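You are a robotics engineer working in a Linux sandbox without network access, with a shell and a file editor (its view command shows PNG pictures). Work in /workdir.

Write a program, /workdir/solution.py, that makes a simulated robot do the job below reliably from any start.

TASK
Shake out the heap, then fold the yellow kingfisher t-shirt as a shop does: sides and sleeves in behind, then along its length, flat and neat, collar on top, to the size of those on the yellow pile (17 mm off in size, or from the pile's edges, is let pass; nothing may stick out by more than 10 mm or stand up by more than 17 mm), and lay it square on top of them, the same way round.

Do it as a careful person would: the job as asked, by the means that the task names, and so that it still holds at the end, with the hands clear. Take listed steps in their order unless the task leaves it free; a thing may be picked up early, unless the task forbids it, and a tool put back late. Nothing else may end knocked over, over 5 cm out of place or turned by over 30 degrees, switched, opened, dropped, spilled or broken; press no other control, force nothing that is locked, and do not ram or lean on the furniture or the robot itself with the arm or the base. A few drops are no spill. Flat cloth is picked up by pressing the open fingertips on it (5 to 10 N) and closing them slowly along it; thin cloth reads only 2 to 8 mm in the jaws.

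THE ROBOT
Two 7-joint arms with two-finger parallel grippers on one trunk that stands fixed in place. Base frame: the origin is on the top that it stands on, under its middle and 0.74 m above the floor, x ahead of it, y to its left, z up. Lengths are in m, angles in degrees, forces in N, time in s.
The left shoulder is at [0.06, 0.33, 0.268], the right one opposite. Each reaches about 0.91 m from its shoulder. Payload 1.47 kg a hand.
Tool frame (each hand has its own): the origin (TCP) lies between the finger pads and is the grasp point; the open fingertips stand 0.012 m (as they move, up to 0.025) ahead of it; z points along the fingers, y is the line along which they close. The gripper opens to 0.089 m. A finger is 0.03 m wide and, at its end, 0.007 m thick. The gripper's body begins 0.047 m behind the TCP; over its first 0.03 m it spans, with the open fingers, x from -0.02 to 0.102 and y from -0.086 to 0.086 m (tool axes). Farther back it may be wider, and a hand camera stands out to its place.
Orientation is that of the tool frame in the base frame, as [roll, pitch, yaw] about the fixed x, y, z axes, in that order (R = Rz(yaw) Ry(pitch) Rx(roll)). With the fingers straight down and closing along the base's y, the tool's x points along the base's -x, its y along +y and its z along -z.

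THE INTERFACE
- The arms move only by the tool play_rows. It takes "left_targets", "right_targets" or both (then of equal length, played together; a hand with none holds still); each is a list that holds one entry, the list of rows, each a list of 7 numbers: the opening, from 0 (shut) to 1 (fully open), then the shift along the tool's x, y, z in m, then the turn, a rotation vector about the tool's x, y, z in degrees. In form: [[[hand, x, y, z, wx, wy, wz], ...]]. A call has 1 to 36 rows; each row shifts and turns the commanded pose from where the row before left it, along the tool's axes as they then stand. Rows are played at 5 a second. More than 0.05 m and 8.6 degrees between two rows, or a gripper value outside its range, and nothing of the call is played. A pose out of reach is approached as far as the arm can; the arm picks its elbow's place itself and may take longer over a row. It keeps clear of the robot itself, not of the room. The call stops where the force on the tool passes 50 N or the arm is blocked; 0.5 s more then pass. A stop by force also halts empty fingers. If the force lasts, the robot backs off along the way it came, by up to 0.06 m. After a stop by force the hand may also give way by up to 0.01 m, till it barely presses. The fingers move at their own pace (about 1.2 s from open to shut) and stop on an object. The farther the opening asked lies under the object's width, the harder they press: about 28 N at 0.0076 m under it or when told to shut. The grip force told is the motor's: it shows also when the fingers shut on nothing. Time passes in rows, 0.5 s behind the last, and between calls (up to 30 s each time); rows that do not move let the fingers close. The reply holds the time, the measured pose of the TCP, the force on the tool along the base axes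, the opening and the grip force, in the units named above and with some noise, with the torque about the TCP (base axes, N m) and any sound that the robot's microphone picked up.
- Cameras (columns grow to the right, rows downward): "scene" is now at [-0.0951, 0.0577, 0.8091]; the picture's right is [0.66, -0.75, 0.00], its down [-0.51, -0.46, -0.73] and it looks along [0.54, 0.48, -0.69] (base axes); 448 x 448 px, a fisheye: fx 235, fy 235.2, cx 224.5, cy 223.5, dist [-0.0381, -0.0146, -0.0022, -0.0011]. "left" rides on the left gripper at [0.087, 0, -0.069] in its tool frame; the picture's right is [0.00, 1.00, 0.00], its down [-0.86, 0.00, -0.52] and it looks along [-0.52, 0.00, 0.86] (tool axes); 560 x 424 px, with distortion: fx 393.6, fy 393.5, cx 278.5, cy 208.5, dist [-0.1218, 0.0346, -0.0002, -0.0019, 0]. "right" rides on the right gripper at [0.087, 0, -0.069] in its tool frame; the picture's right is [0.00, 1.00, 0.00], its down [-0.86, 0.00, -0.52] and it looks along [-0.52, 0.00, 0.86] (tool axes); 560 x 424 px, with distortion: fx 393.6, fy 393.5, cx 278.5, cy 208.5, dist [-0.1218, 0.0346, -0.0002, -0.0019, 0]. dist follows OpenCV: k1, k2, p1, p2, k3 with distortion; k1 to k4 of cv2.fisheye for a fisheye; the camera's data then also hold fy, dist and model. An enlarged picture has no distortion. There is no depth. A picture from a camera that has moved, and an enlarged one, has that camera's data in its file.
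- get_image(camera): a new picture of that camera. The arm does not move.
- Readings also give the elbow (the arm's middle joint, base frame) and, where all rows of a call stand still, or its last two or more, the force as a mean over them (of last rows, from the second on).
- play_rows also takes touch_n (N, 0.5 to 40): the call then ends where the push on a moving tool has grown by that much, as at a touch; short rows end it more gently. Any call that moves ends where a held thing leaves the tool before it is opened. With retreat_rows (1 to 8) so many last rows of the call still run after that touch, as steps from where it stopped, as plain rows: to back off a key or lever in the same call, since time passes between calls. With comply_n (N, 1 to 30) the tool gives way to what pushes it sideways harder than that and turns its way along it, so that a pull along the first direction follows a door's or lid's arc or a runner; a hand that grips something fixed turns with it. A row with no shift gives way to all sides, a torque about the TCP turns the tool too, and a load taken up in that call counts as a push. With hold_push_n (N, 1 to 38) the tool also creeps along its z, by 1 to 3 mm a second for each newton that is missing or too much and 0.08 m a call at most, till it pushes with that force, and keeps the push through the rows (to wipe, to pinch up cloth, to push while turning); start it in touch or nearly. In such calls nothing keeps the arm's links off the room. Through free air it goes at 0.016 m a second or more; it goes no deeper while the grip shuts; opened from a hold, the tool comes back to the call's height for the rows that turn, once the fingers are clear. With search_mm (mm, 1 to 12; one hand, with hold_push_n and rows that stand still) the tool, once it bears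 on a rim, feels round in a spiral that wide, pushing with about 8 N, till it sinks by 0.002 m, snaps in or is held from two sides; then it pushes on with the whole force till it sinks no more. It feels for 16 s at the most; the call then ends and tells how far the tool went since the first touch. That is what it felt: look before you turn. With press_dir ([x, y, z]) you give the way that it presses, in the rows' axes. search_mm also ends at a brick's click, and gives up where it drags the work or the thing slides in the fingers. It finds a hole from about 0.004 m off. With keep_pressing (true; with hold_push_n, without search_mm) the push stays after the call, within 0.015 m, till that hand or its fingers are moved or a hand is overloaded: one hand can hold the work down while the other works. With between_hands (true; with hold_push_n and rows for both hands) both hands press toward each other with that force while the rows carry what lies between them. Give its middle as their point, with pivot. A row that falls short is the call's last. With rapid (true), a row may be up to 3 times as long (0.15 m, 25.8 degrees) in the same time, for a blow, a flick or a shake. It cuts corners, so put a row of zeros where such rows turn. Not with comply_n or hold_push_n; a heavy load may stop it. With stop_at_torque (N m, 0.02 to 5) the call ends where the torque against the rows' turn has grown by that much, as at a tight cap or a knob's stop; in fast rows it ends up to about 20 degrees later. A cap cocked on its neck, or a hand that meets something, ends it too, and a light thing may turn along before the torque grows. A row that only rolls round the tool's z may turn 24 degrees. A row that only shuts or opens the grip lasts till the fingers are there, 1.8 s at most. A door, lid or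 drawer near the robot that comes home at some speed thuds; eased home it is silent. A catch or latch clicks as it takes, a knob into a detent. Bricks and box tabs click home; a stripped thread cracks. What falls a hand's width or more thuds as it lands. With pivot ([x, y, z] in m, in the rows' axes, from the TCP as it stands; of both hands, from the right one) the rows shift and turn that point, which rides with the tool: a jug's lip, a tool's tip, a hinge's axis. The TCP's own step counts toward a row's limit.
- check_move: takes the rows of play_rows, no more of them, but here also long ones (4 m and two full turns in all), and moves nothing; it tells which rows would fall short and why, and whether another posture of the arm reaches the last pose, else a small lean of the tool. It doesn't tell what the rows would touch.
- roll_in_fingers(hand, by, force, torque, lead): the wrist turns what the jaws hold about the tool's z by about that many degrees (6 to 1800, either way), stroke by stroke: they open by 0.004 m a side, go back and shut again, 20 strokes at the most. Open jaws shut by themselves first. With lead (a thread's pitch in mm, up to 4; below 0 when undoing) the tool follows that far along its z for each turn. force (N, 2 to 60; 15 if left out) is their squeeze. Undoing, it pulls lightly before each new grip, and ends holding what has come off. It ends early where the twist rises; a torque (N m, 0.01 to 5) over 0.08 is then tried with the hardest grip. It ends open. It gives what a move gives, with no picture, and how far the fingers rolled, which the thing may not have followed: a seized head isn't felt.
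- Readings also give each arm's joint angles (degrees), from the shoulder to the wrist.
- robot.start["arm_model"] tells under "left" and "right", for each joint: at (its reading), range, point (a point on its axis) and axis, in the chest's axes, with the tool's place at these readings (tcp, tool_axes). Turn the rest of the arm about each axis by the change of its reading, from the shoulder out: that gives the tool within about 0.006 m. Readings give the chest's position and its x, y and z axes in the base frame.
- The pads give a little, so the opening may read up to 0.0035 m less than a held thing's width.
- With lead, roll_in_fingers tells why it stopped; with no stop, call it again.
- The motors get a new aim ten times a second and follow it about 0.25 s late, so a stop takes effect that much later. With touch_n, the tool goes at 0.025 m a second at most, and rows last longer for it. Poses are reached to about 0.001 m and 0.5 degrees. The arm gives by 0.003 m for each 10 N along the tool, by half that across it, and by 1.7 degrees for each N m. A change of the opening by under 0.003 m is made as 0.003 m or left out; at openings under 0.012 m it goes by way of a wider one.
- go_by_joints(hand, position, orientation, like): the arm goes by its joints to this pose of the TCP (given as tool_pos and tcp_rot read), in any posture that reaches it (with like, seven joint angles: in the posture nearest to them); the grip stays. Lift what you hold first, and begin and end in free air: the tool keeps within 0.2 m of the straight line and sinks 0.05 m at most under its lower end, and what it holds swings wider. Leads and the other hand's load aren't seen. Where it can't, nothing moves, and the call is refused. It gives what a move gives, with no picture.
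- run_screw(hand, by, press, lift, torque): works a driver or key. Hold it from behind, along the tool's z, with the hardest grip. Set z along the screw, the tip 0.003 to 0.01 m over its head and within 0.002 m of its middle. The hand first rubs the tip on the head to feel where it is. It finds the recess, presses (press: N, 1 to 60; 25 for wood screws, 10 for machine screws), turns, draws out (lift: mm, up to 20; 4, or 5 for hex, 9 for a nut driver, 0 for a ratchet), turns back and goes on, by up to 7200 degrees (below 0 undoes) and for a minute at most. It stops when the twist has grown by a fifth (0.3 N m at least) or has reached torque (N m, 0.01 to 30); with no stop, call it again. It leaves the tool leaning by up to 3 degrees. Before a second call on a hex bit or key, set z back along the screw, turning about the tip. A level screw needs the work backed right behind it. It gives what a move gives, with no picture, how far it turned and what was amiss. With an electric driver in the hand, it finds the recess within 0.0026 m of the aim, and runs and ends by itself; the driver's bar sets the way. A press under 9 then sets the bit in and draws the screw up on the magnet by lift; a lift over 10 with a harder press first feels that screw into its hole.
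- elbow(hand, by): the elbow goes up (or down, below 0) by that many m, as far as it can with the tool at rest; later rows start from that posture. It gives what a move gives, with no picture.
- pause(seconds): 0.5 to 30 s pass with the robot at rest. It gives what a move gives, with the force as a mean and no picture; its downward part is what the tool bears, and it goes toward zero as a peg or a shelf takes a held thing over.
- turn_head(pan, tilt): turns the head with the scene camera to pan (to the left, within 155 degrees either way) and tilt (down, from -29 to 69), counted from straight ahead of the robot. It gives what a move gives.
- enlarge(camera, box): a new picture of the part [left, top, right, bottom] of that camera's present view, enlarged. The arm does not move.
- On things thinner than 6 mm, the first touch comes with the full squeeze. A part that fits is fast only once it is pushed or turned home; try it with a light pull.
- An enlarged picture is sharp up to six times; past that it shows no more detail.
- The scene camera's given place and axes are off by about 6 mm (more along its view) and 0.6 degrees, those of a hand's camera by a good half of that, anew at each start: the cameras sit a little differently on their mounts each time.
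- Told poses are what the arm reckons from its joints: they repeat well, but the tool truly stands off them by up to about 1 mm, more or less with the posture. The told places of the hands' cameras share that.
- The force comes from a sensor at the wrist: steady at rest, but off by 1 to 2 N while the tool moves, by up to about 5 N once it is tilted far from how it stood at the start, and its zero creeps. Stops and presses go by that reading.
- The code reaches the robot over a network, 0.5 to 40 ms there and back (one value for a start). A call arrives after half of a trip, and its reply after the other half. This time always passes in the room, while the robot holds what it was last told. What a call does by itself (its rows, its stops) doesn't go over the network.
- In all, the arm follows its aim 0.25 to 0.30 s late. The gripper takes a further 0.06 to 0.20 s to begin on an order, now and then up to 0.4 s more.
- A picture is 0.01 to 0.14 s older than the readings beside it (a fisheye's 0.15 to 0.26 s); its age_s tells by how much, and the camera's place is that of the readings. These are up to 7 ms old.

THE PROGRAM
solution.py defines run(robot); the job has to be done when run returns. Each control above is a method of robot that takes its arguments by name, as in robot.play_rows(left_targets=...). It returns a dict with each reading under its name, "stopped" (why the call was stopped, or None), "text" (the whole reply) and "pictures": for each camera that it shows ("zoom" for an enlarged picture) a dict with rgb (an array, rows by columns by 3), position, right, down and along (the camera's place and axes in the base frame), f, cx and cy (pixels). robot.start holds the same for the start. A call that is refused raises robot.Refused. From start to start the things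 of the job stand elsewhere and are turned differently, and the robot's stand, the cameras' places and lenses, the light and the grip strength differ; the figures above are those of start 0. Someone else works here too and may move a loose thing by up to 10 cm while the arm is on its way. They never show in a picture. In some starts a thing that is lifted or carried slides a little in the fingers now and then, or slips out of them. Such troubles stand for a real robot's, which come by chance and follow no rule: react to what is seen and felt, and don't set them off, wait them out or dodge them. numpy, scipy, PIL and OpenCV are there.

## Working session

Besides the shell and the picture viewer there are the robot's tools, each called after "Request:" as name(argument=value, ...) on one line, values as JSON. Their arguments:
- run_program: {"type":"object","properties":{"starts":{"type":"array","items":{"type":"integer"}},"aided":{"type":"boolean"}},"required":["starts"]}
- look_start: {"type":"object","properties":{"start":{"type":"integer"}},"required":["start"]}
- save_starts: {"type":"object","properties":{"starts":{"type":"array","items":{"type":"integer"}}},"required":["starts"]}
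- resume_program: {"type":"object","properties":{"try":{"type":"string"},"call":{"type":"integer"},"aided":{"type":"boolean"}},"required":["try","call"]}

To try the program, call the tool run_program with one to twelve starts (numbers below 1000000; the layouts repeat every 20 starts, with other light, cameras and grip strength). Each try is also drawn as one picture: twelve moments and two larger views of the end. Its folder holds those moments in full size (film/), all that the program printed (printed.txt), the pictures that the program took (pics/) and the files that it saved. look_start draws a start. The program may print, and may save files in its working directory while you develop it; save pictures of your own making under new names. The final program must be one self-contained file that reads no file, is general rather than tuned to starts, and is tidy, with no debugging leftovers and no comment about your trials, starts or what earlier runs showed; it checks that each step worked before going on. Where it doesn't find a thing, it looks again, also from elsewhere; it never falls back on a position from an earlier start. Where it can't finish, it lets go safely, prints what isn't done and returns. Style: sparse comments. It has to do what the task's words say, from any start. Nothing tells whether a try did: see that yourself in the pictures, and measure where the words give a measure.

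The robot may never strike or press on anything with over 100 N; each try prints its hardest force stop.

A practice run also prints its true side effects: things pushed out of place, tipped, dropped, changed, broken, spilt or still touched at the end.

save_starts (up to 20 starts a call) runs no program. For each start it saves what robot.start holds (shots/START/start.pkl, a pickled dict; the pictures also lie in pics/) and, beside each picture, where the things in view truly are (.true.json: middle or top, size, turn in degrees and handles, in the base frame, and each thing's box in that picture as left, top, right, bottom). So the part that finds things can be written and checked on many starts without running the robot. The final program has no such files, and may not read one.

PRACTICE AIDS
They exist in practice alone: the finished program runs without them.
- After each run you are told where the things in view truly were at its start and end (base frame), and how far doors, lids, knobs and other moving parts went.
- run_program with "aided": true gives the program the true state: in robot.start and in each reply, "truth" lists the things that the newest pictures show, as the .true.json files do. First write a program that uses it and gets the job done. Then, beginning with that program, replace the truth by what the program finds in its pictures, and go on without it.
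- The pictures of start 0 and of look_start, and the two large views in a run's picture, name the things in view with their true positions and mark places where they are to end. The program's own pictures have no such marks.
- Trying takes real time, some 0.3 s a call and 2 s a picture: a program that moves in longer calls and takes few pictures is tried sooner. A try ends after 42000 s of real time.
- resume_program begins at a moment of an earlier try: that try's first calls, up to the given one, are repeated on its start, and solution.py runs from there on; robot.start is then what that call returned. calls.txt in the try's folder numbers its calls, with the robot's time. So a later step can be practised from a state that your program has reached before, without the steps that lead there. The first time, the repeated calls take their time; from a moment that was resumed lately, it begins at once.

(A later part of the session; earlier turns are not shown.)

```bash
cd /workdir && for d in runs/04[012]_start* runs/039_start* runs/038_start*; do echo "== $d"; awk '/^package/{p=1;n=0} p{ if ($0 ~ /^package|rooms|stage room|^## (pressed|shut|lifted|laid|released)|^    [lr] |STOPPED|stopped in/) print; if ($0 ~ /^## released/) {n=1} else if (n>0) {n++; if (n>2) p=0} }' $d/log.txt | head -18 | cut -c1-200; done 2>/dev/null | head -330
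```

```text
== runs/040_start302
package [ 0.3304 -0.0462] -5.0 0.1881 0.229
   rooms [0.017 0.004 0.046] links 0.065
stage room 0.004 {'left': ([81.0, -29.0, -25.0, 156.0, -15.0, 52.0, 135.0], (180.0)), 'right': ([53.0, -37.0, 0.0, 163.0, 0.0, 54.0, 130.0], (-180.0))}
## pressed t=280.6 real=1194 
    l [0.2399, 0.0366, 0.0283] [247.0, 7.0, -3.0] F [0.2, 0.1, 3.0] op 0.0465 0.6 elb 0.088 
    r [0.2268, -0.1119, 0.0278] [103.0, 8.0, 2.0] F [0.5, 0.0, 1.6] op 0.0468 0.5 elb 0.04 
    l [0.2586, 0.0271, 0.0303] [247.0, 11.0, -5.0] F [-1.6, 0.4, 11.5] op 0.0039 21.6 elb 0.0929 
    r [0.2476, -0.1057, 0.0283] [103.0, 12.0, 3.0] F [-3.4, -1.3, 16.0] op 0.0048 6.3 elb 0.0459 
    l [0.2587, 0.027, 0.0303] [247.0, 11.0, -5.0] F [-1.5, 0.6, 11.9] op 0.0039 21.5 elb 0.0929 
    r [0.2478, -0.1058, 0.0285] [103.0, 12.0, 3.0] F [-2.9, 0.0, 12.8] op 0.0048 6.0 elb 0.046 
## shut t=285.4 real=1285 
    l [0.2587, 0.027, 0.0303] [247.0, 11.0, -5.0] F [-1.8, 0.6, 11.8] op 0.0039 21.8 elb 0.0929 [72.9, 2.0, -18.2, 158.2, -32.0, 10.7, 152.8]
    r [0.2475, -0.1065, 0.029] [103.0, 12.0, 3.0] F [-1.4, 1.1, 7.6] op 0.0045 5.3 elb 0.046 [26.2, -10.2, 24.8, 172.0, -21.0, 8.2, 148.6]
## lifted t=288.8 real=1331 
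    l [0.449, 0.0186, 0.2996] [264.0, 3.0, -19.0] F [-0.1, 0.3, 0.4] op 0.0036 21.9 elb 0.097 
    r [0.4361, -0.1306, 0.2994] [86.0, 6.0, 17.0] F [0.8, 0.6, 0.3] op 0.0036 2.8 elb 0.0291 
    l [0.449, 0.0186, 0.2996] [264.0, 3.0, -19.0] F [-0.1, 0.3, 0.4] op 0.0036 21.9 elb 0.097 [84.1, -10.0, -47.6, 117.1, 6.7, 56.1, 117.2]
    r [0.4361, -0.1306, 0.2994] [86.0, 6.0, 17.0] F [0.8, 0.6, 0.3] op 0.0036 2.8 elb 0.0291 [45.9, -21.9, -21.2, 130.0, 6.1, 57.4, 116.7]
== runs/040_start303
package [0.3446 0.0052] -1.5 0.1878 0.228
   rooms [0.01  0.015 0.046] links 0.046
stage room 0.010 {'left': ([50.0, -35.0, 0.0, 161.0, -0.0, 53.0, 120.0], (180.0)), 'right': ([53.0, -32.0, 0.0, 160.0, -0.0, 53.0, 126.0], (-180.0))}
## pressed t=270.6 real=1151 
    l [0.2505, 0.0831, 0.0276] [250.0, 8.0, -3.0] F [-0.3, -0.1, 2.5] op 0.046 0.3 elb 0.0701 
    r [0.2457, -0.0662, 0.0284] [106.0, 8.0, 2.0] F [0.6, -0.8, 2.4] op 0.0464 0.4 elb 0.0759 
## shut t=273.3 real=1199 
    l [0.2711, 0.0738, 0.0293] [250.0, 11.0, -4.0] F [-3.2, 0.7, 12.9] op 0.0039 21.7 elb 0.0839 [28.6, -2.6, 18.8, 164.3, -33.1, 8.3, 150.3]
    r [0.2657, -0.0585, 0.0301] [106.0, 12.0, 3.0] F [-1.9, -1.1, 12.7] op 0.0035 21.5 elb 0.0891 [34.7, -1.2, 15.5, 161.8, -36.3, 10.6, 158.8]
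## lifted t=276.9 real=1247 
    l [0.459, 0.0767, 0.3011] [267.0, 4.0, -18.0] F [-0.6, 0.3, -0.4] op 0.0031 21.5 elb 0.065 
    r [0.4538, -0.0729, 0.3022] [89.0, 6.0, 18.0] F [0.6, -0.6, 0.4] op 0.0031 22.0 elb 0.0609 
## laid t=284.9 real=1350 
    l [0.2633, 0.4641, 0.0878] [266.0, -20.0, 1.0] F [-2.1, -0.4, 7.0] op 0.0031 22.0 elb 0.0007 [17.2, -21.8, -43.9, 156.8, -27.4, 61.1, 81.9]
    r [0.2826, 0.3308, 0.0882] [122.0, 10.0, 6.0] F [0.4, -0.4, 2.1] op 0.0031 21.6 elb 0.1259 [75.2, 47.2, -2.5, 73.8, -8.1, 50.4, 136.1]
## released t=287.7 real=1378 
    l [0.2281, 0.4663, 0.1657] [266.0, -20.0, 1.0] F [-0.6, 0.0, -0.3] op 0.03 0.1 elb -0.0931 [10.9, -41.3, -35.7, 154.9, -28.7, 82.6, 81.8]
    r [0.253, 0.3123, 0.1666] [122.0, 0.0, 6.0] F [0.5, -0.6, 0.3] op 0.0304 0.1 elb 0.1301 [70.9, 38.3, 2.7, 74.6, -0.1, 60.9, 130.6]
== runs/040_start304
package [ 0.3413 -0.0403] -10.1 0.1926 0.2291
   rooms [0.018 0.01  0.006] links 0.049
stage room 0.006 {'left': ([103.0, -40.0, -50.0, 154.0, -35.0, 60.0, 141.0], (180.0)), 'right': ([28.0, -41.0, 25.0, 162.0, 19.0, 57.0, -61.0], (0.0))}
## pressed t=311.9 real=1372 
    l [0.2592, 0.0508, 0.0277] [242.0, 7.0, -4.0] F [-0.6, 0.4, 2.9] op 0.0456 0.2 elb 0.092 
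    r [0.2323, -0.0978, 0.0277] [278.0, 8.0, 1.0] F [0.3, 0.0, 1.5] op 0.0459 0.2 elb 0.025 
    l [0.2783, 0.0431, 0.0293] [242.0, 11.0, -6.0] F [-0.4, 10.5, 14.9] op 0.0036 22.3 elb 0.0881 
    r [0.2522, -0.0941, 0.0276] [278.0, 12.0, 2.0] F [-8.7, -11.9, 25.3] op 0.0039 8.7 elb 0.032 
    l [0.2784, 0.043, 0.0293] [242.0, 11.0, -6.0] F [0.1, 9.0, 13.7] op 0.0031 27.5 elb 0.0881 
    r [0.2522, -0.0941, 0.0277] [278.0, 12.0, 2.0] F [-7.3, -10.3, 20.0] op 0.0039 8.8 elb 0.031 
## shut t=316.5 real=1450 
    l [0.2785, 0.0428, 0.0294] [242.0, 11.0, -6.0] F [-0.1, 8.3, 15.0] op 0.0031 27.9 elb 0.087 [108.8, 2.8, -56.5, 161.0, -13.8, 5.5, 127.7]
    r [0.2521, -0.0946, 0.0281] [278.0, 12.0, 2.0] F [-3.5, -5.6, 10.2] op 0.0036 8.5 elb 0.0301 [3.8, -11.2, 54.7, 170.6, -0.4, 6.8, -39.1]
## lifted t=319.9 real=1494 
    l [0.4656, 0.0133, 0.3013] [259.0, 2.0, -19.0] F [-0.5, -0.1, -0.5] op 0.0031 27.7 elb 0.1799 
    r [0.4383, -0.1369, 0.3017] [261.0, 8.0, 17.0] F [0.2, 0.4, 0.2] op 0.0028 5.6 elb 0.0051 
## laid t=328.1 real=1594 
    l [0.282, 0.4677, 0.0891] [246.0, -18.0, 8.0] F [-0.7, -0.9, 8.5] op 0.0031 27.9 elb -0.0309 [57.7, -61.5, -74.8, 151.6, -61.5, 92.1, 94.8]
== runs/040_start308
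== runs/041_start401
package [0.3478 0.0104] -0.0 0.2038 0.2256
   rooms [0.014 0.013 0.033] links 0.05
stage room 0.013 {'left': ([73.0, -37.0, -25.0, 161.0, -18.0, 56.0, 135.0], (180.0)), 'right': ([51.0, -30.0, 0.0, 158.0, 0.0, 52.0, 123.0], (-180.0))}
## pressed t=319.4 real=1522 
    l [0.255, 0.0849, 0.0284] [252.0, 8.0, -2.0] F [-1.1, 0.3, 3.1] op 0.0464 0.3 elb 0.0862 
    r [0.2549, -0.0638, 0.0283] [108.0, 8.0, 2.0] F [-0.1, 0.2, 1.9] op 0.0468 0.5 elb 0.082 
## shut t=321.8 real=1570 
    l [0.2743, 0.0773, 0.03] [252.0, 11.0, -4.0] F [-3.2, 1.2, 10.0] op 0.0065 14.4 elb 0.0911 [67.3, -2.7, -21.8, 163.5, -39.9, 10.1, 156.4]
    r [0.2746, -0.0568, 0.0296] [108.0, 11.0, 4.0] F [-3.9, -1.5, 15.1] op 0.005 18.0 elb 0.094 [36.1, 0.0, 12.9, 160.7, -34.5, 10.4, 154.3]
## lifted t=325.5 real=1636 
    l [0.4582, 0.0854, 0.2939] [269.0, 5.0, -18.0] F [-0.5, 0.1, -0.7] op 0.0047 27.6 elb 0.0961 
    r [0.4593, -0.0642, 0.2935] [91.0, 5.0, 18.0] F [0.0, 0.4, -0.7] op 0.004 28.0 elb 0.0678 
## laid t=333.3 real=1782 
    l [0.2751, 0.484, 0.0878] [258.0, -20.0, 4.0] F [-1.8, -1.2, 8.5] op 0.0043 28.4 elb -0.0291 [47.9, -43.0, -73.3, 151.3, -50.6, 77.0, 92.4]
    r [0.2759, 0.3514, 0.0871] [114.0, 11.0, 5.0] F [-0.3, 0.1, 0.6] op 0.0036 27.7 elb 0.13 [74.4, 53.1, 1.0, 63.1, -12.4, 56.9, 147.3]
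## released t=335.5 real=1817 
    l [0.24, 0.4912, 0.1651] [258.0, -20.0, 4.0] F [-0.3, 0.5, -0.6] op 0.0295 0.0 elb -0.095 [34.1, -53.3, -54.5, 150.4, -44.2, 93.4, 87.5]
    r [0.2437, 0.335, 0.1656] [114.0, 0.0, 5.0] F [0.1, 0.2, -0.1] op 0.0299 0.0 elb 0.137 [70.1, 44.9, 6.7, 63.6, -3.7, 66.8, 142.3]
== runs/041_start406
package [ 0.3431 -0.0249] -8.5 0.1948 0.2233
   rooms [0.019 0.015 0.005] links 0.063
stage room 0.005 {'left': ([100.0, -42.0, -50.0, 155.0, -36.0, 61.0, 142.0], (180.0)), 'right': ([52.0, -37.0, 0.0, 163.0, 0.0, 54.0, -48.0], (0.0))}
## pressed t=278.8 real=1243 
    l [0.265, 0.0616, 0.0279] [244.0, 7.0, -4.0] F [-0.8, 1.6, 3.8] op 0.0464 0.3 elb 0.0971 
    r [0.2432, -0.0854, 0.028] [280.0, 8.0, 1.0] F [-0.3, -1.7, 3.1] op 0.0469 0.5 elb 0.0669 
## shut t=281.3 real=1295 
    l [0.2839, 0.0545, 0.03] [244.0, 11.0, -5.0] F [-1.6, 10.9, 13.9] op 0.0059 15.9 elb 0.093 [107.0, 1.2, -58.6, 162.1, -21.9, 5.0, 133.2]
    r [0.2626, -0.0831, 0.0301] [280.0, 12.0, 2.0] F [-6.4, -11.0, 15.2] op 0.0059 12.8 elb 0.0749 [33.9, -4.8, 14.3, 165.9, -35.8, 10.1, -17.0]
## lifted t=284.8 real=1356 
    l [0.4619, 0.0313, 0.2905] [261.0, 2.0, -18.0] F [-0.2, 0.1, -0.1] op 0.0059 16.0 elb 0.173 
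    r [0.4405, -0.1143, 0.2906] [262.0, 8.0, 17.0] F [0.3, 0.0, -0.6] op 0.004 21.2 elb 0.0391 
## laid t=292.8 real=1472 
    l [0.3042, 0.4593, 0.0879] [249.0, -19.0, 7.0] F [-1.0, -0.4, 7.5] op 0.0055 15.3 elb -0.001 [63.2, -55.8, -77.8, 147.9, -58.4, 87.6, 97.0]
    r [0.2855, 0.3292, 0.0865] [285.0, 12.0, 3.0] F [0.1, -1.2, 2.9] op 0.004 22.1 elb 0.1438 [69.4, 49.6, 7.3, 69.4, -19.3, 56.2, -20.7]
## released t=295.8 real=1511 
    l [0.2711, 0.4733, 0.1652] [249.0, -19.0, 7.0] F [-0.3, 0.1, 0.2] op 0.0299 0.1 elb -0.057 [50.9, -60.4, -60.1, 147.1, -49.5, 100.0, 91.3]
    r [0.2511, 0.3201, 0.1638] [285.0, 0.0, 3.0] F [0.2, -0.1, -0.2] op 0.0299 0.0 elb 0.15 [65.1, 44.0, 13.7, 65.8, -9.8, 68.0, -26.4]
== runs/041_start409
package [ 0.3429 -0.0341] -1.3 0.1897 0.2252
   rooms [0.009 0.008 0.03 ] links 0.051
stage room 0.008 {'left': ([78.0, -29.0, -25.0, 155.0, -15.0, 52.0, 136.0], (180.0)), 'right': ([46.0, -39.0, 0.0, 164.0, -0.0, 55.0, 119.0], (-180.0))}
## pressed t=309.9 real=1479 
    l [0.2554, 0.0429, 0.0287] [251.0, 8.0, -3.0] F [-0.1, 0.3, 1.6] op 0.0464 0.6 elb 0.0909 
    r [0.252, -0.1074, 0.0288] [107.0, 8.0, 3.0] F [-0.1, 0.2, 1.8] op 0.0461 0.4 elb 0.0548 
## shut t=312.3 real=1531 
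    l [0.2748, 0.035, 0.0299] [251.0, 11.0, -4.0] F [-2.8, 1.3, 12.0] op 0.0061 12.0 elb 0.096 [70.8, 2.6, -18.6, 157.6, -30.1, 11.0, 152.3]
    r [0.2724, -0.0988, 0.0294] [107.0, 11.0, 3.0] F [-5.7, -1.4, 19.8] op 0.0077 14.3 elb 0.0669 [20.5, -6.1, 25.2, 168.0, -28.3, 7.4, 146.9]
## lifted t=315.7 real=1591 
    l [0.4556, 0.0389, 0.2894] [268.0, 4.0, -18.0] F [0.0, -0.1, -0.4] op 0.0048 20.3 elb 0.093 
    r [0.4516, -0.1118, 0.2897] [89.0, 5.0, 17.0] F [-0.6, 1.0, -0.3] op 0.0051 20.0 elb 0.0469 
## laid t=323.8 real=1746 
    l [0.2719, 0.4828, 0.0885] [258.0, -20.0, 4.0] F [-1.5, -1.4, 8.4] op 0.0045 19.6 elb -0.0249 [43.7, -37.6, -70.1, 152.4, -46.6, 72.9, 89.0]
    r [0.2723, 0.3501, 0.0885] [114.0, 11.0, 5.0] F [-0.7, 0.7, 2.3] op 0.0048 20.1 elb 0.138 [71.5, 52.2, 6.3, 64.7, -17.3, 56.5, 149.6]
## released t=326.6 real=1781 
    l [0.2369, 0.4897, 0.1664] [258.0, -19.0, 4.0] F [0.0, 0.3, 0.1] op 0.0304 0.1 elb -0.099 [29.9, -50.9, -51.7, 151.2, -42.0, 91.1, 84.9]
    r [0.2419, 0.3356, 0.1663] [114.0, 0.0, 5.0] F [-0.6, 0.8, -0.3] op 0.0301 0.0 elb 0.145 [67.1, 45.3, 12.2, 63.5, -8.0, 67.1, 144.2]
== runs/041_start411
== runs/041_start413
package [ 0.3455 -0.0173] -3.2 0.1862 0.2191
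   rooms [0.014 0.009 0.006] links 0.053
stage room 0.006 {'left': ([76.0, -32.0, -25.0, 157.0, -16.0, 53.0, 133.0], (180.0)), 'right': ([25.0, -39.0, 25.0, 162.0, 19.0, 56.0, -70.0], (0.0))}
## pressed t=400.2 real=1922 
    l [0.2566, 0.0629, 0.028] [249.0, 7.0, -3.0] F [0.2, -0.5, 2.3] op 0.0465 0.5 elb 0.089 
    r [0.2497, -0.0871, 0.0284] [285.0, 8.0, 2.0] F [-0.2, -0.4, 2.7] op 0.0459 0.5 elb 0.0461 
## shut t=403.2 real=1983 
    l [0.2764, 0.0582, 0.0296] [249.0, 11.0, -4.0] F [-1.3, 11.5, 12.7] op 0.005 27.3 elb 0.095 [69.9, -0.2, -22.4, 162.1, -31.9, 7.0, 147.5]
    r [0.2717, -0.0808, 0.0289] [285.0, 12.0, 3.0] F [-9.4, -14.5, 31.9] op 0.0063 19.6 elb 0.0599 [-7.1, -6.4, 58.3, 167.1, -16.2, 4.8, -38.2]
## lifted t=406.7 real=2043 
    l [0.4561, 0.0517, 0.292] [266.0, 4.0, -18.0] F [0.3, -0.4, 0.2] op 0.0043 28.0 elb 0.0982 
    r [0.4481, -0.0987, 0.2931] [268.0, 6.0, 18.0] F [0.1, -0.5, 0.0] op 0.004 28.3 elb 0.034 
## laid t=414.9 real=2155 
    l [0.2765, 0.4832, 0.0884] [255.0, -19.0, 5.0] F [-1.4, -0.5, 4.9] op 0.0043 28.1 elb -0.0271 [46.7, -41.0, -71.8, 151.9, -49.8, 75.1, 88.4]
    r [0.2697, 0.3515, 0.0879] [290.0, 12.0, 4.0] F [0.6, 0.3, 1.8] op 0.0036 27.8 elb 0.1662 [62.4, 55.6, 23.9, 61.8, -34.1, 61.8, -19.6]
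## released t=417.1 real=2186 
    l [0.2418, 0.4921, 0.1662] [254.0, -19.0, 5.0] F [-0.3, 0.0, -0.4] op 0.0304 0.1 elb -0.0949 [33.0, -52.3, -53.4, 150.6, -44.0, 92.4, 83.5]
    r [0.2368, 0.337, 0.1667] [291.0, -0.0, 4.0] F [0.1, 0.0, -0.3] op 0.03 0.1 elb 0.1721 [57.6, 49.4, 31.2, 60.9, -23.6, 71.1, -25.5]
== runs/041_start414
package [ 0.3441 -0.0219] -5.5 0.1918 0.225
   rooms [0.02  0.01  0.005] links 0.04
stage room 0.005 {'left': ([101.0, -42.0, -50.0, 154.0, -36.0, 61.0, 145.0], (180.0)), 'right': ([25.0, -39.0, 25.0, 162.0, 19.0, 56.0, -68.0], (0.0))}
## pressed t=277.6 real=1295 
    l [0.2661, 0.0605, 0.0281] [247.0, 7.0, -3.0] F [0.2, 1.8, 2.8] op 0.0464 0.2 elb 0.0961 
    r [0.252, -0.0885, 0.0283] [283.0, 8.0, 2.0] F [-0.5, -1.7, 3.8] op 0.046 1.0 elb 0.0471 
## shut t=280.6 real=1356 
    l [0.2862, 0.0539, 0.0299] [247.0, 11.0, -5.0] F [-0.5, 13.2, 17.6] op 0.0068 12.3 elb 0.092 [108.1, 1.8, -59.5, 161.6, -21.4, 5.3, 136.3]
    r [0.2737, -0.0838, 0.0297] [283.0, 12.0, 3.0] F [-5.9, -15.4, 27.3] op 0.0068 15.8 elb 0.058 [-6.6, -7.0, 57.4, 167.2, -17.1, 5.3, -34.9]
## lifted t=283.9 real=1413 
    l [0.4611, 0.0416, 0.2876] [264.0, 3.0, -19.0] F [1.6, 0.3, 0.6] op 0.0052 21.5 elb 0.1699 
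    r [0.4477, -0.1071, 0.2872] [265.0, 6.0, 17.0] F [-0.2, 0.3, -0.5] op 0.0044 21.9 elb 0.0301 
## laid t=292.7 real=1546 
    l [0.2962, 0.4825, 0.088] [243.0, -18.0, 9.0] F [-1.6, -1.3, 8.4] op 0.0052 21.8 elb -0.0219 [60.2, -62.6, -76.9, 148.9, -64.5, 93.1, 91.4]
    r [0.2603, 0.3543, 0.0888] [279.0, 12.0, 2.0] F [-0.7, 0.4, 2.8] op 0.0044 21.7 elb 0.1669 [61.6, 59.3, 30.5, 56.6, -40.4, 68.2, -6.4]
## released t=294.9 real=1587 
    l [0.2636, 0.4987, 0.1651] [243.0, -17.0, 10.0] F [-0.9, 0.0, 0.7] op 0.0304 0.0 elb -0.0739 [48.9, -65.5, -60.0, 148.0, -55.0, 103.4, 84.0]
    r [0.2254, 0.3474, 0.1667] [279.0, 0.0, 2.0] F [0.3, -0.5, 0.3] op 0.0304 0.0 elb 0.166 [60.1, 56.5, 36.7, 49.3, -30.4, 79.8, -11.5]
== runs/042_start407
package [ 0.3449 -0.0408] 0.2 0.1804 0.222
   rooms [ 0.019 -0.004  0.043] links 0.052
stage room -0.004 {'left': ([80.0, -27.0, -25.0, 154.0, -14.0, 52.0, 139.0], (180.0)), 'right': ([44.0, -41.0, 0.0, 165.0, 0.0, 56.0, 116.0], (-180.0))}
## pressed t=325.8 real=1957 
    l [0.2521, 0.0332, 0.0288] [252.0, 8.0, -2.0] F [-0.7, 0.3, 3.9] op 0.046 0.6 elb 0.0909 
    r [0.2528, -0.1161, 0.0292] [108.0, 8.0, 3.0] F [-1.2, -0.8, 4.3] op 0.0464 0.6 elb 0.052 
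## shut t=328.3 real=2013 
    l [0.2719, 0.0253, 0.0313] [252.0, 11.0, -4.0] F [-2.0, 0.6, 11.1] op 0.0044 23.8 elb 0.0959 [72.8, 3.2, -18.7, 156.2, -30.0, 12.2, 155.6]
    r [0.2734, -0.1075, 0.0306] [108.0, 11.0, 4.0] F [-4.7, -2.4, 17.2] op 0.0052 14.5 elb 0.0621 [23.3, -7.5, 21.4, 169.8, -25.0, 6.5, 141.5]
## lifted t=331.8 real=2077 
    l [0.453, 0.0344, 0.291] [270.0, 5.0, -18.0] F [0.1, -0.3, -0.3] op 0.0036 24.4 elb 0.093 
    r [0.4534, -0.1166, 0.292] [91.0, 5.0, 18.0] F [-0.8, -0.4, 0.5] op 0.0044 23.6 elb 0.0499 
## laid t=340.0 real=2221 
    l [0.3024, 0.4749, 0.0879] [252.0, -19.0, 6.0] F [-1.3, -2.3, 11.9] op 0.0036 24.3 elb 0.011 [51.7, -32.0, -73.2, 149.3, -44.4, 69.5, 84.5]
    r [0.2897, 0.3426, 0.0868] [108.0, 11.0, 4.0] F [-0.7, -0.2, 4.3] op 0.0044 23.5 elb 0.1388 [72.1, 52.5, 3.1, 64.2, -15.0, 57.1, 153.4]
## released t=342.7 real=2266 
    l [0.2679, 0.4864, 0.1639] [252.0, -19.0, 6.0] F [-0.1, -0.2, 0.3] op 0.0312 0.1 elb -0.064 [36.5, -45.1, -54.7, 148.1, -41.7, 87.6, 80.9]
    r [0.256, 0.33, 0.164] [108.0, 0.0, 4.0] F [-0.6, -0.6, 0.5] op 0.0304 0.0 elb 0.1448 [67.9, 46.2, 9.0, 61.5, -5.9, 69.0, 147.9]
== runs/042_start415
package [ 0.3417 -0.0266] -7.2 0.1869 0.2229
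   rooms [0.02  0.008 0.047] links 0.082
stage room 0.008 {'left': ([101.0, -42.0, -50.0, 154.0, -36.0, 61.0, 144.0], (180.0)), 'right': ([51.0, -38.0, 0.0, 163.0, -0.0, 55.0, 130.0], (-180.0))}
## pressed t=311.4 real=1756 
    l [0.2624, 0.0591, 0.0282] [245.0, 7.0, -3.0] F [-0.5, 0.4, 4.2] op 0.0468 0.2 elb 0.0958 
    r [0.2438, -0.0896, 0.0288] [101.0, 8.0, 1.0] F [0.3, -0.5, 3.1] op 0.0463 0.8 elb 0.0619 
## shut t=314.3 real=1827 
    l [0.2826, 0.0476, 0.03] [245.0, 11.0, -5.0] F [-3.7, 2.0, 16.0] op 0.0065 12.8 elb 0.089 [109.2, 2.5, -58.8, 160.3, -22.9, 7.2, 137.9]
    r [0.2639, -0.0839, 0.0303] [101.0, 12.0, 2.0] F [-3.9, -1.3, 15.0] op 0.0065 10.3 elb 0.0721 [27.1, -4.9, 21.6, 165.7, -34.2, 10.4, 161.1]
## lifted t=317.6 real=1888 
    l [0.4584, 0.0339, 0.2895] [262.0, 3.0, -19.0] F [0.1, -0.3, 0.0] op 0.0036 7.1 elb 0.171 
    r [0.4392, -0.1148, 0.2903] [84.0, 8.0, 17.0] F [0.4, 0.4, -0.2] op 0.0043 21.6 elb 0.0351 
## laid t=325.5 real=2032 
    l [0.2916, 0.4517, 0.087] [258.0, -20.0, 4.0] F [-0.3, 0.3, 7.8] op 0.0036 6.5 elb -0.013 [60.8, -57.4, -77.2, 149.2, -56.4, 87.9, 105.3]
    r [0.29, 0.3186, 0.0878] [114.0, 11.0, 5.0] F [0.2, 0.6, 1.2] op 0.0043 21.1 elb 0.1439 [68.9, 45.9, 5.6, 75.9, -16.4, 51.3, 148.4]
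## released t=327.7 real=2072 
    l [0.2564, 0.4586, 0.1646] [258.0, -20.0, 4.0] F [0.3, -0.2, 0.3] op 0.03 0.1 elb -0.0701 [48.6, -62.4, -58.5, 149.2, -46.5, 100.5, 100.5]
    r [0.2597, 0.3035, 0.1649] [114.0, 0.0, 5.0] F [0.0, 0.7, 0.5] op 0.0305 0.1 elb 0.148 [64.1, 38.8, 11.6, 74.3, -6.6, 63.0, 141.6]
== runs/042_start416
package [ 0.343  -0.0019] -8.9 0.1865 0.2206
   rooms [0.024 0.015 0.006] links 0.051
stage room 0.006 {'left': ([97.0, -47.0, -50.0, 156.0, -38.0, 64.0, 140.0], (180.0)), 'right': ([29.0, -35.0, 25.0, 159.0, 17.0, 54.0, -59.0], (0.0))}
## pressed t=276.7 real=1504 
    l [0.269, 0.0858, 0.028] [243.0, 7.0, -4.0] F [-0.9, 0.2, 2.2] op 0.0467 0.4 elb 0.1069 
    r [0.2458, -0.0628, 0.0279] [279.0, 8.0, 1.0] F [0.1, -1.1, 4.5] op 0.0464 0.5 elb 0.0691 
## shut t=279.2 real=1574 
    l [0.2886, 0.0775, 0.0297] [243.0, 11.0, -5.0] F [-2.5, 9.9, 16.1] op 0.0061 15.3 elb 0.102 [103.6, -2.0, -62.2, 163.8, -35.2, 5.3, 138.9]
    r [0.2661, -0.0599, 0.0295] [279.0, 12.0, 2.0] F [-6.9, -10.8, 22.7] op 0.0052 17.0 elb 0.084 [3.1, -1.8, 47.5, 162.0, -34.9, 10.4, -14.8]
## lifted t=282.7 real=1657 
    l [0.4605, 0.0554, 0.2844] [260.0, 2.0, -19.0] F [-0.9, -0.2, -1.1] op 0.0049 28.0 elb 0.1652 
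    r [0.438, -0.0953, 0.2841] [262.0, 8.0, 17.0] F [0.0, -0.1, -0.3] op 0.0035 28.2 elb 0.0251 
## laid t=290.9 real=1813 
    l [0.305, 0.4818, 0.0876] [245.0, -18.0, 8.0] F [-1.2, 0.1, 7.7] op 0.0043 27.5 elb -0.009 [61.8, -57.5, -78.6, 146.8, -61.4, 89.2, 91.5]
    r [0.2752, 0.3518, 0.0874] [281.0, 12.0, 2.0] F [0.3, -1.5, 3.2] op 0.0035 28.0 elb 0.168 [61.9, 58.5, 26.7, 57.1, -37.0, 66.3, -10.6]
## released t=293.8 real=1862 
    l [0.2723, 0.4969, 0.1649] [245.0, -18.0, 8.0] F [-0.7, -0.2, -0.2] op 0.0304 0.0 elb -0.064 [49.5, -61.1, -61.3, 146.0, -52.7, 100.4, 84.7]
    r [0.2402, 0.3443, 0.1638] [282.0, 0.0, 2.0] F [0.2, -0.2, 0.1] op 0.0304 0.1 elb 0.1689 [59.8, 55.3, 33.2, 50.7, -27.2, 77.9, -16.3]
== runs/042_start417
package [ 0.3453 -0.0128] -7.8 0.1884 0.2252
   rooms [0.015 0.013 0.007] links 0.054
stage room 0.007 {'left': ([99.0, -46.0, -50.0, 156.0, -38.0, 63.0, 143.0], (180.0)), 'right': ([29.0, -38.0, 25.0, 161.0, 18.0, 56.0, -62.0], (0.0))}
## pressed t=309.3 real=1736 
    l [0.2623, 0.0736, 0.028] [244.0, 7.0, -3.0] F [-0.4, 1.0, 3.0] op 0.0456 0.1 elb 0.1033 
    r [0.243, -0.0745, 0.0286] [280.0, 8.0, 1.0] F [0.2, -0.7, 2.4] op 0.0468 0.5 elb 0.0519 
STOPPED clock: 310.7
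stopped in row 4 (right hand): the force on the tool passed its limit at 66 N (the readings are from after the stop) (hand on the other arm); the commanded pose is now the measured one
STOPPED clock: 311.9
stopped in row 4 (right hand): the force on the tool passed its limit at 73 N (the readings are from after the stop) (hand on the other arm); the commanded pose is now the measured one
UPSET in stack a move ended early (stopped in row 4 (right hand): the force on the tool passed its limit at 73 N (the readings are from after the stop) (hand on the other arm); the commanded pose is n
## upset t=311.9 real=1792 stop=stopped in row 4 (right hand): the force on the tool passed its limit at 73 N (the readings are from after the stop) (hand on the other arm); the commanded pose is now 
    l [0.2751, 0.0688, 0.0305] [244.0, 10.0, -6.0] F [0.8, 1.0, 6.3] op 0.0059 10.9 elb 0.101 [104.0, -2.9, -59.2, 162.9, -37.7, 8.8, 145.5]
    r [0.249, -0.072, 0.0287] [281.0, 9.0, 2.0] F [-1.5, 0.4, 4.6] op 0.0361 0.0 elb 0.057 [6.9, -6.2, 50.0, 165.3, -9.3, 11.9, -35.4]
    l [0.4003, 0.4702, 0.3005] [180.0, 0.0, 0.0] F [0.1, 0.2, 0.2] op 0.0316 0.1 elb 0.0039 
    r [0.4002, -0.4696, 0.2998] [180.0, 0.0, 0.0] F [0.2, 0.2, 0.2] op 0.0319 0.0 elb 0.0042 
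    l [0.4003, 0.4702, 0.3005] [180.0, 0.0, 0.0] F [0.1, 0.2, 0.2] op 0.0316 0.1 elb 0.0039 
    r [0.4002, -0.4696, 0.2998] [180.0, 0.0, 0.0] F [0.2, 0.2, 0.2] op 0.0319 0.0 elb 0.0042 
== runs/042_start418
package [ 0.3431 -0.0182] -4.7 0.1769 0.2222
   rooms [0.009 0.006 0.036] links 0.069
stage room 0.006 {'left': ([75.0, -32.0, -25.0, 157.0, -16.0, 53.0, 131.0], (180.0)), 'right': ([51.0, -36.0, 0.0, 162.0, 0.0, 54.0, 127.0], (-180.0))}
## pressed t=318.0 real=1821 
    l [0.258, 0.0639, 0.0282] [247.0, 7.0, -3.0] F [0.0, 0.3, 2.1] op 0.0456 0.2 elb 0.0899 
    r [0.2455, -0.0854, 0.0285] [103.0, 8.0, 2.0] F [1.6, 0.0, 2.8] op 0.046 0.7 elb 0.0661 
## shut t=320.3 real=1875 
    l [0.2769, 0.0547, 0.0297] [247.0, 11.0, -5.0] F [-1.7, 1.3, 10.1] op 0.0048 22.8 elb 0.0951 [72.7, 0.4, -24.2, 160.7, -35.2, 9.2, 150.3]
    r [0.2666, -0.0788, 0.0299] [103.0, 12.0, 3.0] F [-1.8, 1.2, 13.9] op 0.0052 19.1 elb 0.0781 [28.3, -3.8, 20.2, 164.8, -33.9, 10.2, 158.3]
## lifted t=323.7 real=1936 
    l [0.4559, 0.0486, 0.2884] [265.0, 4.0, -18.0] F [0.4, -0.2, -0.4] op 0.004 27.6 elb 0.102 
    r [0.4454, -0.1016, 0.2877] [86.0, 6.0, 18.0] F [2.0, 0.3, -1.0] op 0.004 27.6 elb 0.046 
## laid t=331.5 real=2084 
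    l [0.2715, 0.4495, 0.0862] [259.0, -20.0, 4.0] F [-2.2, -0.6, 17.1] op 0.0036 28.1 elb -0.0259 [47.3, -41.5, -68.9, 154.9, -46.9, 74.6, 96.0]
    r [0.2732, 0.316, 0.0849] [115.0, 11.0, 5.0] F [1.8, 1.0, 4.8] op 0.004 27.7 elb 0.1361 [70.9, 44.7, 4.7, 78.4, -16.4, 50.4, 149.3]
## released t=333.5 real=2124 
    l [0.2355, 0.4561, 0.1604] [258.0, -19.0, 4.0] F [0.8, -0.1, 0.1] op 0.03 0.1 elb -0.099 [34.1, -54.5, -50.6, 154.3, -40.7, 92.4, 92.0]
    r [0.2391, 0.2998, 0.1601] [115.0, 0.0, 5.0] F [1.1, -0.5, -1.1] op 0.0308 0.1 elb 0.1389 [65.9, 36.7, 11.0, 78.6, -6.1, 60.7, 142.7]
== runs/042_start419
package [ 0.3381 -0.0432] -3.1 0.1813 0.2234
   rooms [0.015 0.007 0.007] links 0.048
stage room 0.007 {'left': ([78.0, -26.0, -25.0, 153.0, -14.0, 51.0, 133.0], (180.0)), 'right': ([45.0, -41.0, 0.0, 165.0, -0.0, 56.0, -60.0], (0.0))}
## pressed t=275.3 real=1535 
    l [0.2622, 0.0361, 0.0286] [249.0, 7.0, -3.0] F [-0.9, 0.9, 3.9] op 0.0463 0.1 elb 0.093 
    r [0.2544, -0.114, 0.0282] [285.0, 8.0, 2.0] F [-0.4, 0.1, 3.5] op 0.046 0.8 elb 0.056 
## shut t=277.9 real=1615 
    l [0.2816, 0.0309, 0.03] [249.0, 11.0, -4.0] F [-1.7, 9.2, 12.9] op 0.0073 17.1 elb 0.0979 [71.3, 3.5, -19.8, 157.6, -26.4, 8.1, 146.0]
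    r [0.2743, -0.1092, 0.0297] [285.0, 12.0, 3.0] F [-5.5, -9.8, 19.9] op 0.0047 28.3 elb 0.065 [23.3, -7.1, 19.5, 169.9, -31.1, 5.4, -31.8]
## lifted t=281.3 real=1697 
    l [0.4508, 0.0259, 0.2773] [266.0, 4.0, -18.0] F [-0.6, -0.1, -0.2] op 0.0068 14.9 elb 0.095 
    r [0.4424, -0.1249, 0.2774] [268.0, 6.0, 18.0] F [0.0, 0.6, -0.2] op 0.0044 27.7 elb 0.038 
## laid t=289.6 real=1866 
    l [0.2926, 0.4746, 0.0866] [252.0, -19.0, 6.0] F [-2.7, -1.1, 13.0] op 0.0065 13.8 elb 0.0071 [47.8, -30.4, -70.5, 150.8, -42.9, 68.3, 83.4]
    r [0.2806, 0.3431, 0.0873] [288.0, 11.0, 4.0] F [0.3, -0.6, 5.4] op 0.0044 27.9 elb 0.1429 [70.0, 52.0, 7.8, 65.3, -19.3, 57.3, -24.4]
## released t=291.7 real=1912 
    l [0.2577, 0.4851, 0.1621] [252.0, -19.0, 6.0] F [-0.1, 0.5, 0.3] op 0.0299 0.1 elb -0.076 [32.4, -45.7, -52.0, 150.3, -41.2, 86.8, 80.6]
    r [0.2452, 0.3301, 0.1602] [289.0, -0.0, 3.0] F [-0.4, 0.3, -0.8] op 0.0296 0.0 elb 0.15 [65.6, 46.5, 14.5, 62.3, -9.9, 69.1, -30.1]
== runs/039_start112
package [ 0.3177 -0.0099] -8.4 0.1889 0.225
   rooms [0.014 0.014 0.005] links 0.056
stage room 0.005 {'left': ([76.0, -39.0, -25.0, 161.0, -19.0, 56.0, 131.0], (180.0)), 'right': ([54.0, -34.0, 0.0, 161.0, 0.0, 53.0, -45.0], (0.0))}
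## pressed t=533.2 real=6503 
    l [0.2334, 0.0779, 0.0276] [244.0, 7.0, -4.0] F [0.9, 2.4, 1.3] op 0.0467 0.6 elb 0.083 
    r [0.2126, -0.0695, 0.0285] [280.0, 8.0, 1.0] F [-0.7, -1.5, 1.5] op 0.0464 0.3 elb 0.06 
## shut t=536.2 real=6548 
    l [0.2527, 0.0696, 0.0283] [244.0, 11.0, -5.0] F [0.5, 13.4, 12.5] op 0.0048 28.4 elb 0.089 [66.1, -3.3, -19.5, 166.4, -40.0, 5.0, 149.5]
    r [0.2319, -0.0685, 0.0281] [280.0, 12.0, 2.0] F [-5.1, -11.7, 10.4] op 0.0036 27.7 elb 0.068 [36.6, -5.2, 18.6, 166.2, -36.9, 11.3, -8.9]
## lifted t=539.7 real=6593 
    l [0.4374, 0.0477, 0.2964] [261.0, 2.0, -19.0] F [0.5, -0.1, 0.2] op 0.0044 27.7 elb 0.1009 
    r [0.415, -0.0988, 0.2971] [262.0, 8.0, 17.0] F [0.2, 0.7, -0.3] op 0.0032 27.9 elb 0.0279 
## laid t=547.5 real=6696 
    l [0.2969, 0.4525, 0.0869] [251.0, -19.0, 7.0] F [-0.4, -0.1, 3.2] op 0.004 27.9 elb 0.004 [53.7, -37.0, -71.8, 151.4, -46.6, 72.5, 89.5]
    r [0.2805, 0.3206, 0.0872] [287.0, 11.0, 4.0] F [-0.3, 0.8, 0.5] op 0.0032 28.0 elb 0.1421 [69.4, 47.0, 6.8, 73.9, -18.4, 54.0, -22.8]
## released t=549.8 real=6724 
    l [0.2635, 0.4635, 0.166] [251.0, -19.0, 7.0] F [-0.2, 0.2, 0.5] op 0.0304 0.1 elb -0.0699 [39.4, -49.6, -52.8, 150.2, -41.8, 90.5, 85.5]
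    r [0.2478, 0.3116, 0.1667] [286.0, 0.0, 3.0] F [0.3, 0.6, -0.2] op 0.0304 0.2 elb 0.147 [65.1, 41.3, 12.9, 69.7, -8.6, 66.7, -28.6]
== runs/039_start204
== runs/039_start205
package [ 0.3321 -0.0039] -2.6 0.1783 0.2185
   rooms [0.014 0.01  0.007] links 0.057
stage room 0.007 {'left': ([76.0, -37.0, -25.0, 160.0, -18.0, 55.0, 135.0], (180.0)), 'right': ([29.0, -39.0, 25.0, 161.0, 18.0, 56.0, -67.0], (0.0))}
## pressed t=313.3 real=4139 
    l [0.2441, 0.0762, 0.0288] [249.0, 7.0, -3.0] F [-1.0, 0.9, 3.9] op 0.0459 0.9 elb 0.0829 
    r [0.2368, -0.0748, 0.0285] [285.0, 8.0, 2.0] F [-0.4, -0.8, 2.6] op 0.0462 0.2 elb 0.0449 
    l [0.2628, 0.0709, 0.0301] [249.0, 11.0, -4.0] F [-3.6, 11.6, 15.6] op 0.0041 8.5 elb 0.0891 
    r [0.2569, -0.0687, 0.0288] [285.0, 12.0, 3.0] F [-6.5, -12.3, 23.3] op 0.0052 19.9 elb 0.0571 
    l [0.2626, 0.0711, 0.0304] [249.0, 11.0, -4.0] F [-1.8, 9.3, 11.5] op 0.0041 8.8 elb 0.0891 
    r [0.2571, -0.0685, 0.0289] [285.0, 12.0, 3.0] F [-6.0, -12.1, 22.8] op 0.0052 19.6 elb 0.0571 
## shut t=318.0 real=4370 
    l [0.2623, 0.0709, 0.0307] [249.0, 11.0, -4.0] F [-0.8, 10.0, 9.2] op 0.0041 8.2 elb 0.0889 [64.7, -3.3, -17.7, 164.9, -36.9, 8.1, 152.2]
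    r [0.2571, -0.0685, 0.0289] [285.0, 12.0, 3.0] F [-6.2, -12.8, 23.5] op 0.0052 18.6 elb 0.0571 [-5.0, -6.5, 59.6, 166.8, -16.9, 5.4, -34.2]
## lifted t=321.4 real=4504 
    l [0.4426, 0.0665, 0.2868] [267.0, 4.0, -18.0] F [-0.8, 0.1, -0.4] op 0.0037 6.4 elb 0.092 
    r [0.4345, -0.085, 0.2878] [268.0, 6.0, 18.0] F [-0.2, -0.2, -0.8] op 0.0041 28.0 elb 0.0301 
## laid t=329.5 real=4923 
    l [0.2752, 0.4881, 0.0855] [256.0, -19.0, 5.0] F [-3.0, 1.8, 7.8] op 0.0033 6.2 elb -0.023 [47.3, -39.9, -73.6, 151.1, -49.4, 74.8, 89.1]
== runs/039_start210
package [ 0.3269 -0.04  ] -12.0 0.1959 0.2174
   rooms [0.018 0.008 0.006] links 0.056
stage room 0.006 {'left': ([103.0, -41.0, -50.0, 154.0, -36.0, 61.0, 141.0], (180.0)), 'right': ([28.0, -41.0, 25.0, 162.0, 19.0, 57.0, -59.0], (0.0))}
## pressed t=331.1 real=3925 
    l [0.2532, 0.0508, 0.0293] [240.0, 7.0, -4.0] F [0.3, 3.7, 6.9] op 0.0473 1.1 elb 0.0959 
    r [0.223, -0.0944, 0.0288] [276.0, 8.0, 1.0] F [-0.4, -2.7, 5.8] op 0.0467 1.3 elb 0.0189 
## shut t=333.6 real=4074 
    l [0.2714, 0.0432, 0.0317] [240.0, 10.0, -6.0] F [-1.3, 13.5, 17.6] op 0.0065 16.1 elb 0.092 [109.7, 0.7, -58.7, 162.2, -20.2, 4.7, 130.7]
    r [0.2433, -0.0923, 0.0302] [276.0, 12.0, 1.0] F [-9.0, -14.6, 24.8] op 0.0053 17.9 elb 0.0221 [8.1, -12.5, 53.1, 171.2, 1.2, 7.6, -36.4]
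## lifted t=336.8 real=4245 
    l [0.4455, 0.0115, 0.2869] [257.0, 1.0, -19.0] F [-0.3, 0.7, 0.4] op 0.0047 27.9 elb 0.1729 
    r [0.4162, -0.1358, 0.2857] [259.0, 8.0, 16.0] F [-0.1, 0.7, 0.0] op 0.004 27.9 elb -0.014 
## laid t=345.5 real=4603 
    l [0.2835, 0.459, 0.0883] [247.0, -18.0, 8.0] F [-2.5, 0.2, 19.2] op 0.0045 28.3 elb -0.0271 [58.3, -60.1, -74.5, 152.2, -60.5, 90.4, 96.4]
    r [0.2573, 0.3288, 0.0858] [283.0, 12.0, 3.0] F [-0.1, -1.0, 4.7] op 0.0035 27.6 elb 0.1881 [54.0, 54.1, 36.7, 70.1, -45.4, 63.8, -4.9]
## released t=348.2 real=4772 
    l [0.2494, 0.4725, 0.1619] [247.0, -18.0, 8.0] F [-0.3, 0.4, -0.1] op 0.0312 0.0 elb -0.0819 [46.8, -65.2, -57.4, 151.3, -50.7, 102.2, 89.5]
    r [0.2227, 0.3203, 0.1634] [283.0, 0.0, 3.0] F [-0.4, 0.4, 0.3] op 0.0305 0.0 elb 0.191 [50.1, 49.8, 44.4, 66.8, -33.8, 73.0, -11.2]
== runs/038_start112
package [ 0.3231 -0.0359] -9.5 0.1849 0.2215
   rooms [ 0.024 -0.002  0.039]
stage room -0.002 {'left': ([105.0, -44.0, -50.0, 155.0, -37.0, 62.0, 146.0], (180.0)), 'right': ([77.0, -41.0, -25.0, 162.0, -19.0, 57.0, 150.0], (-180.0))}
```

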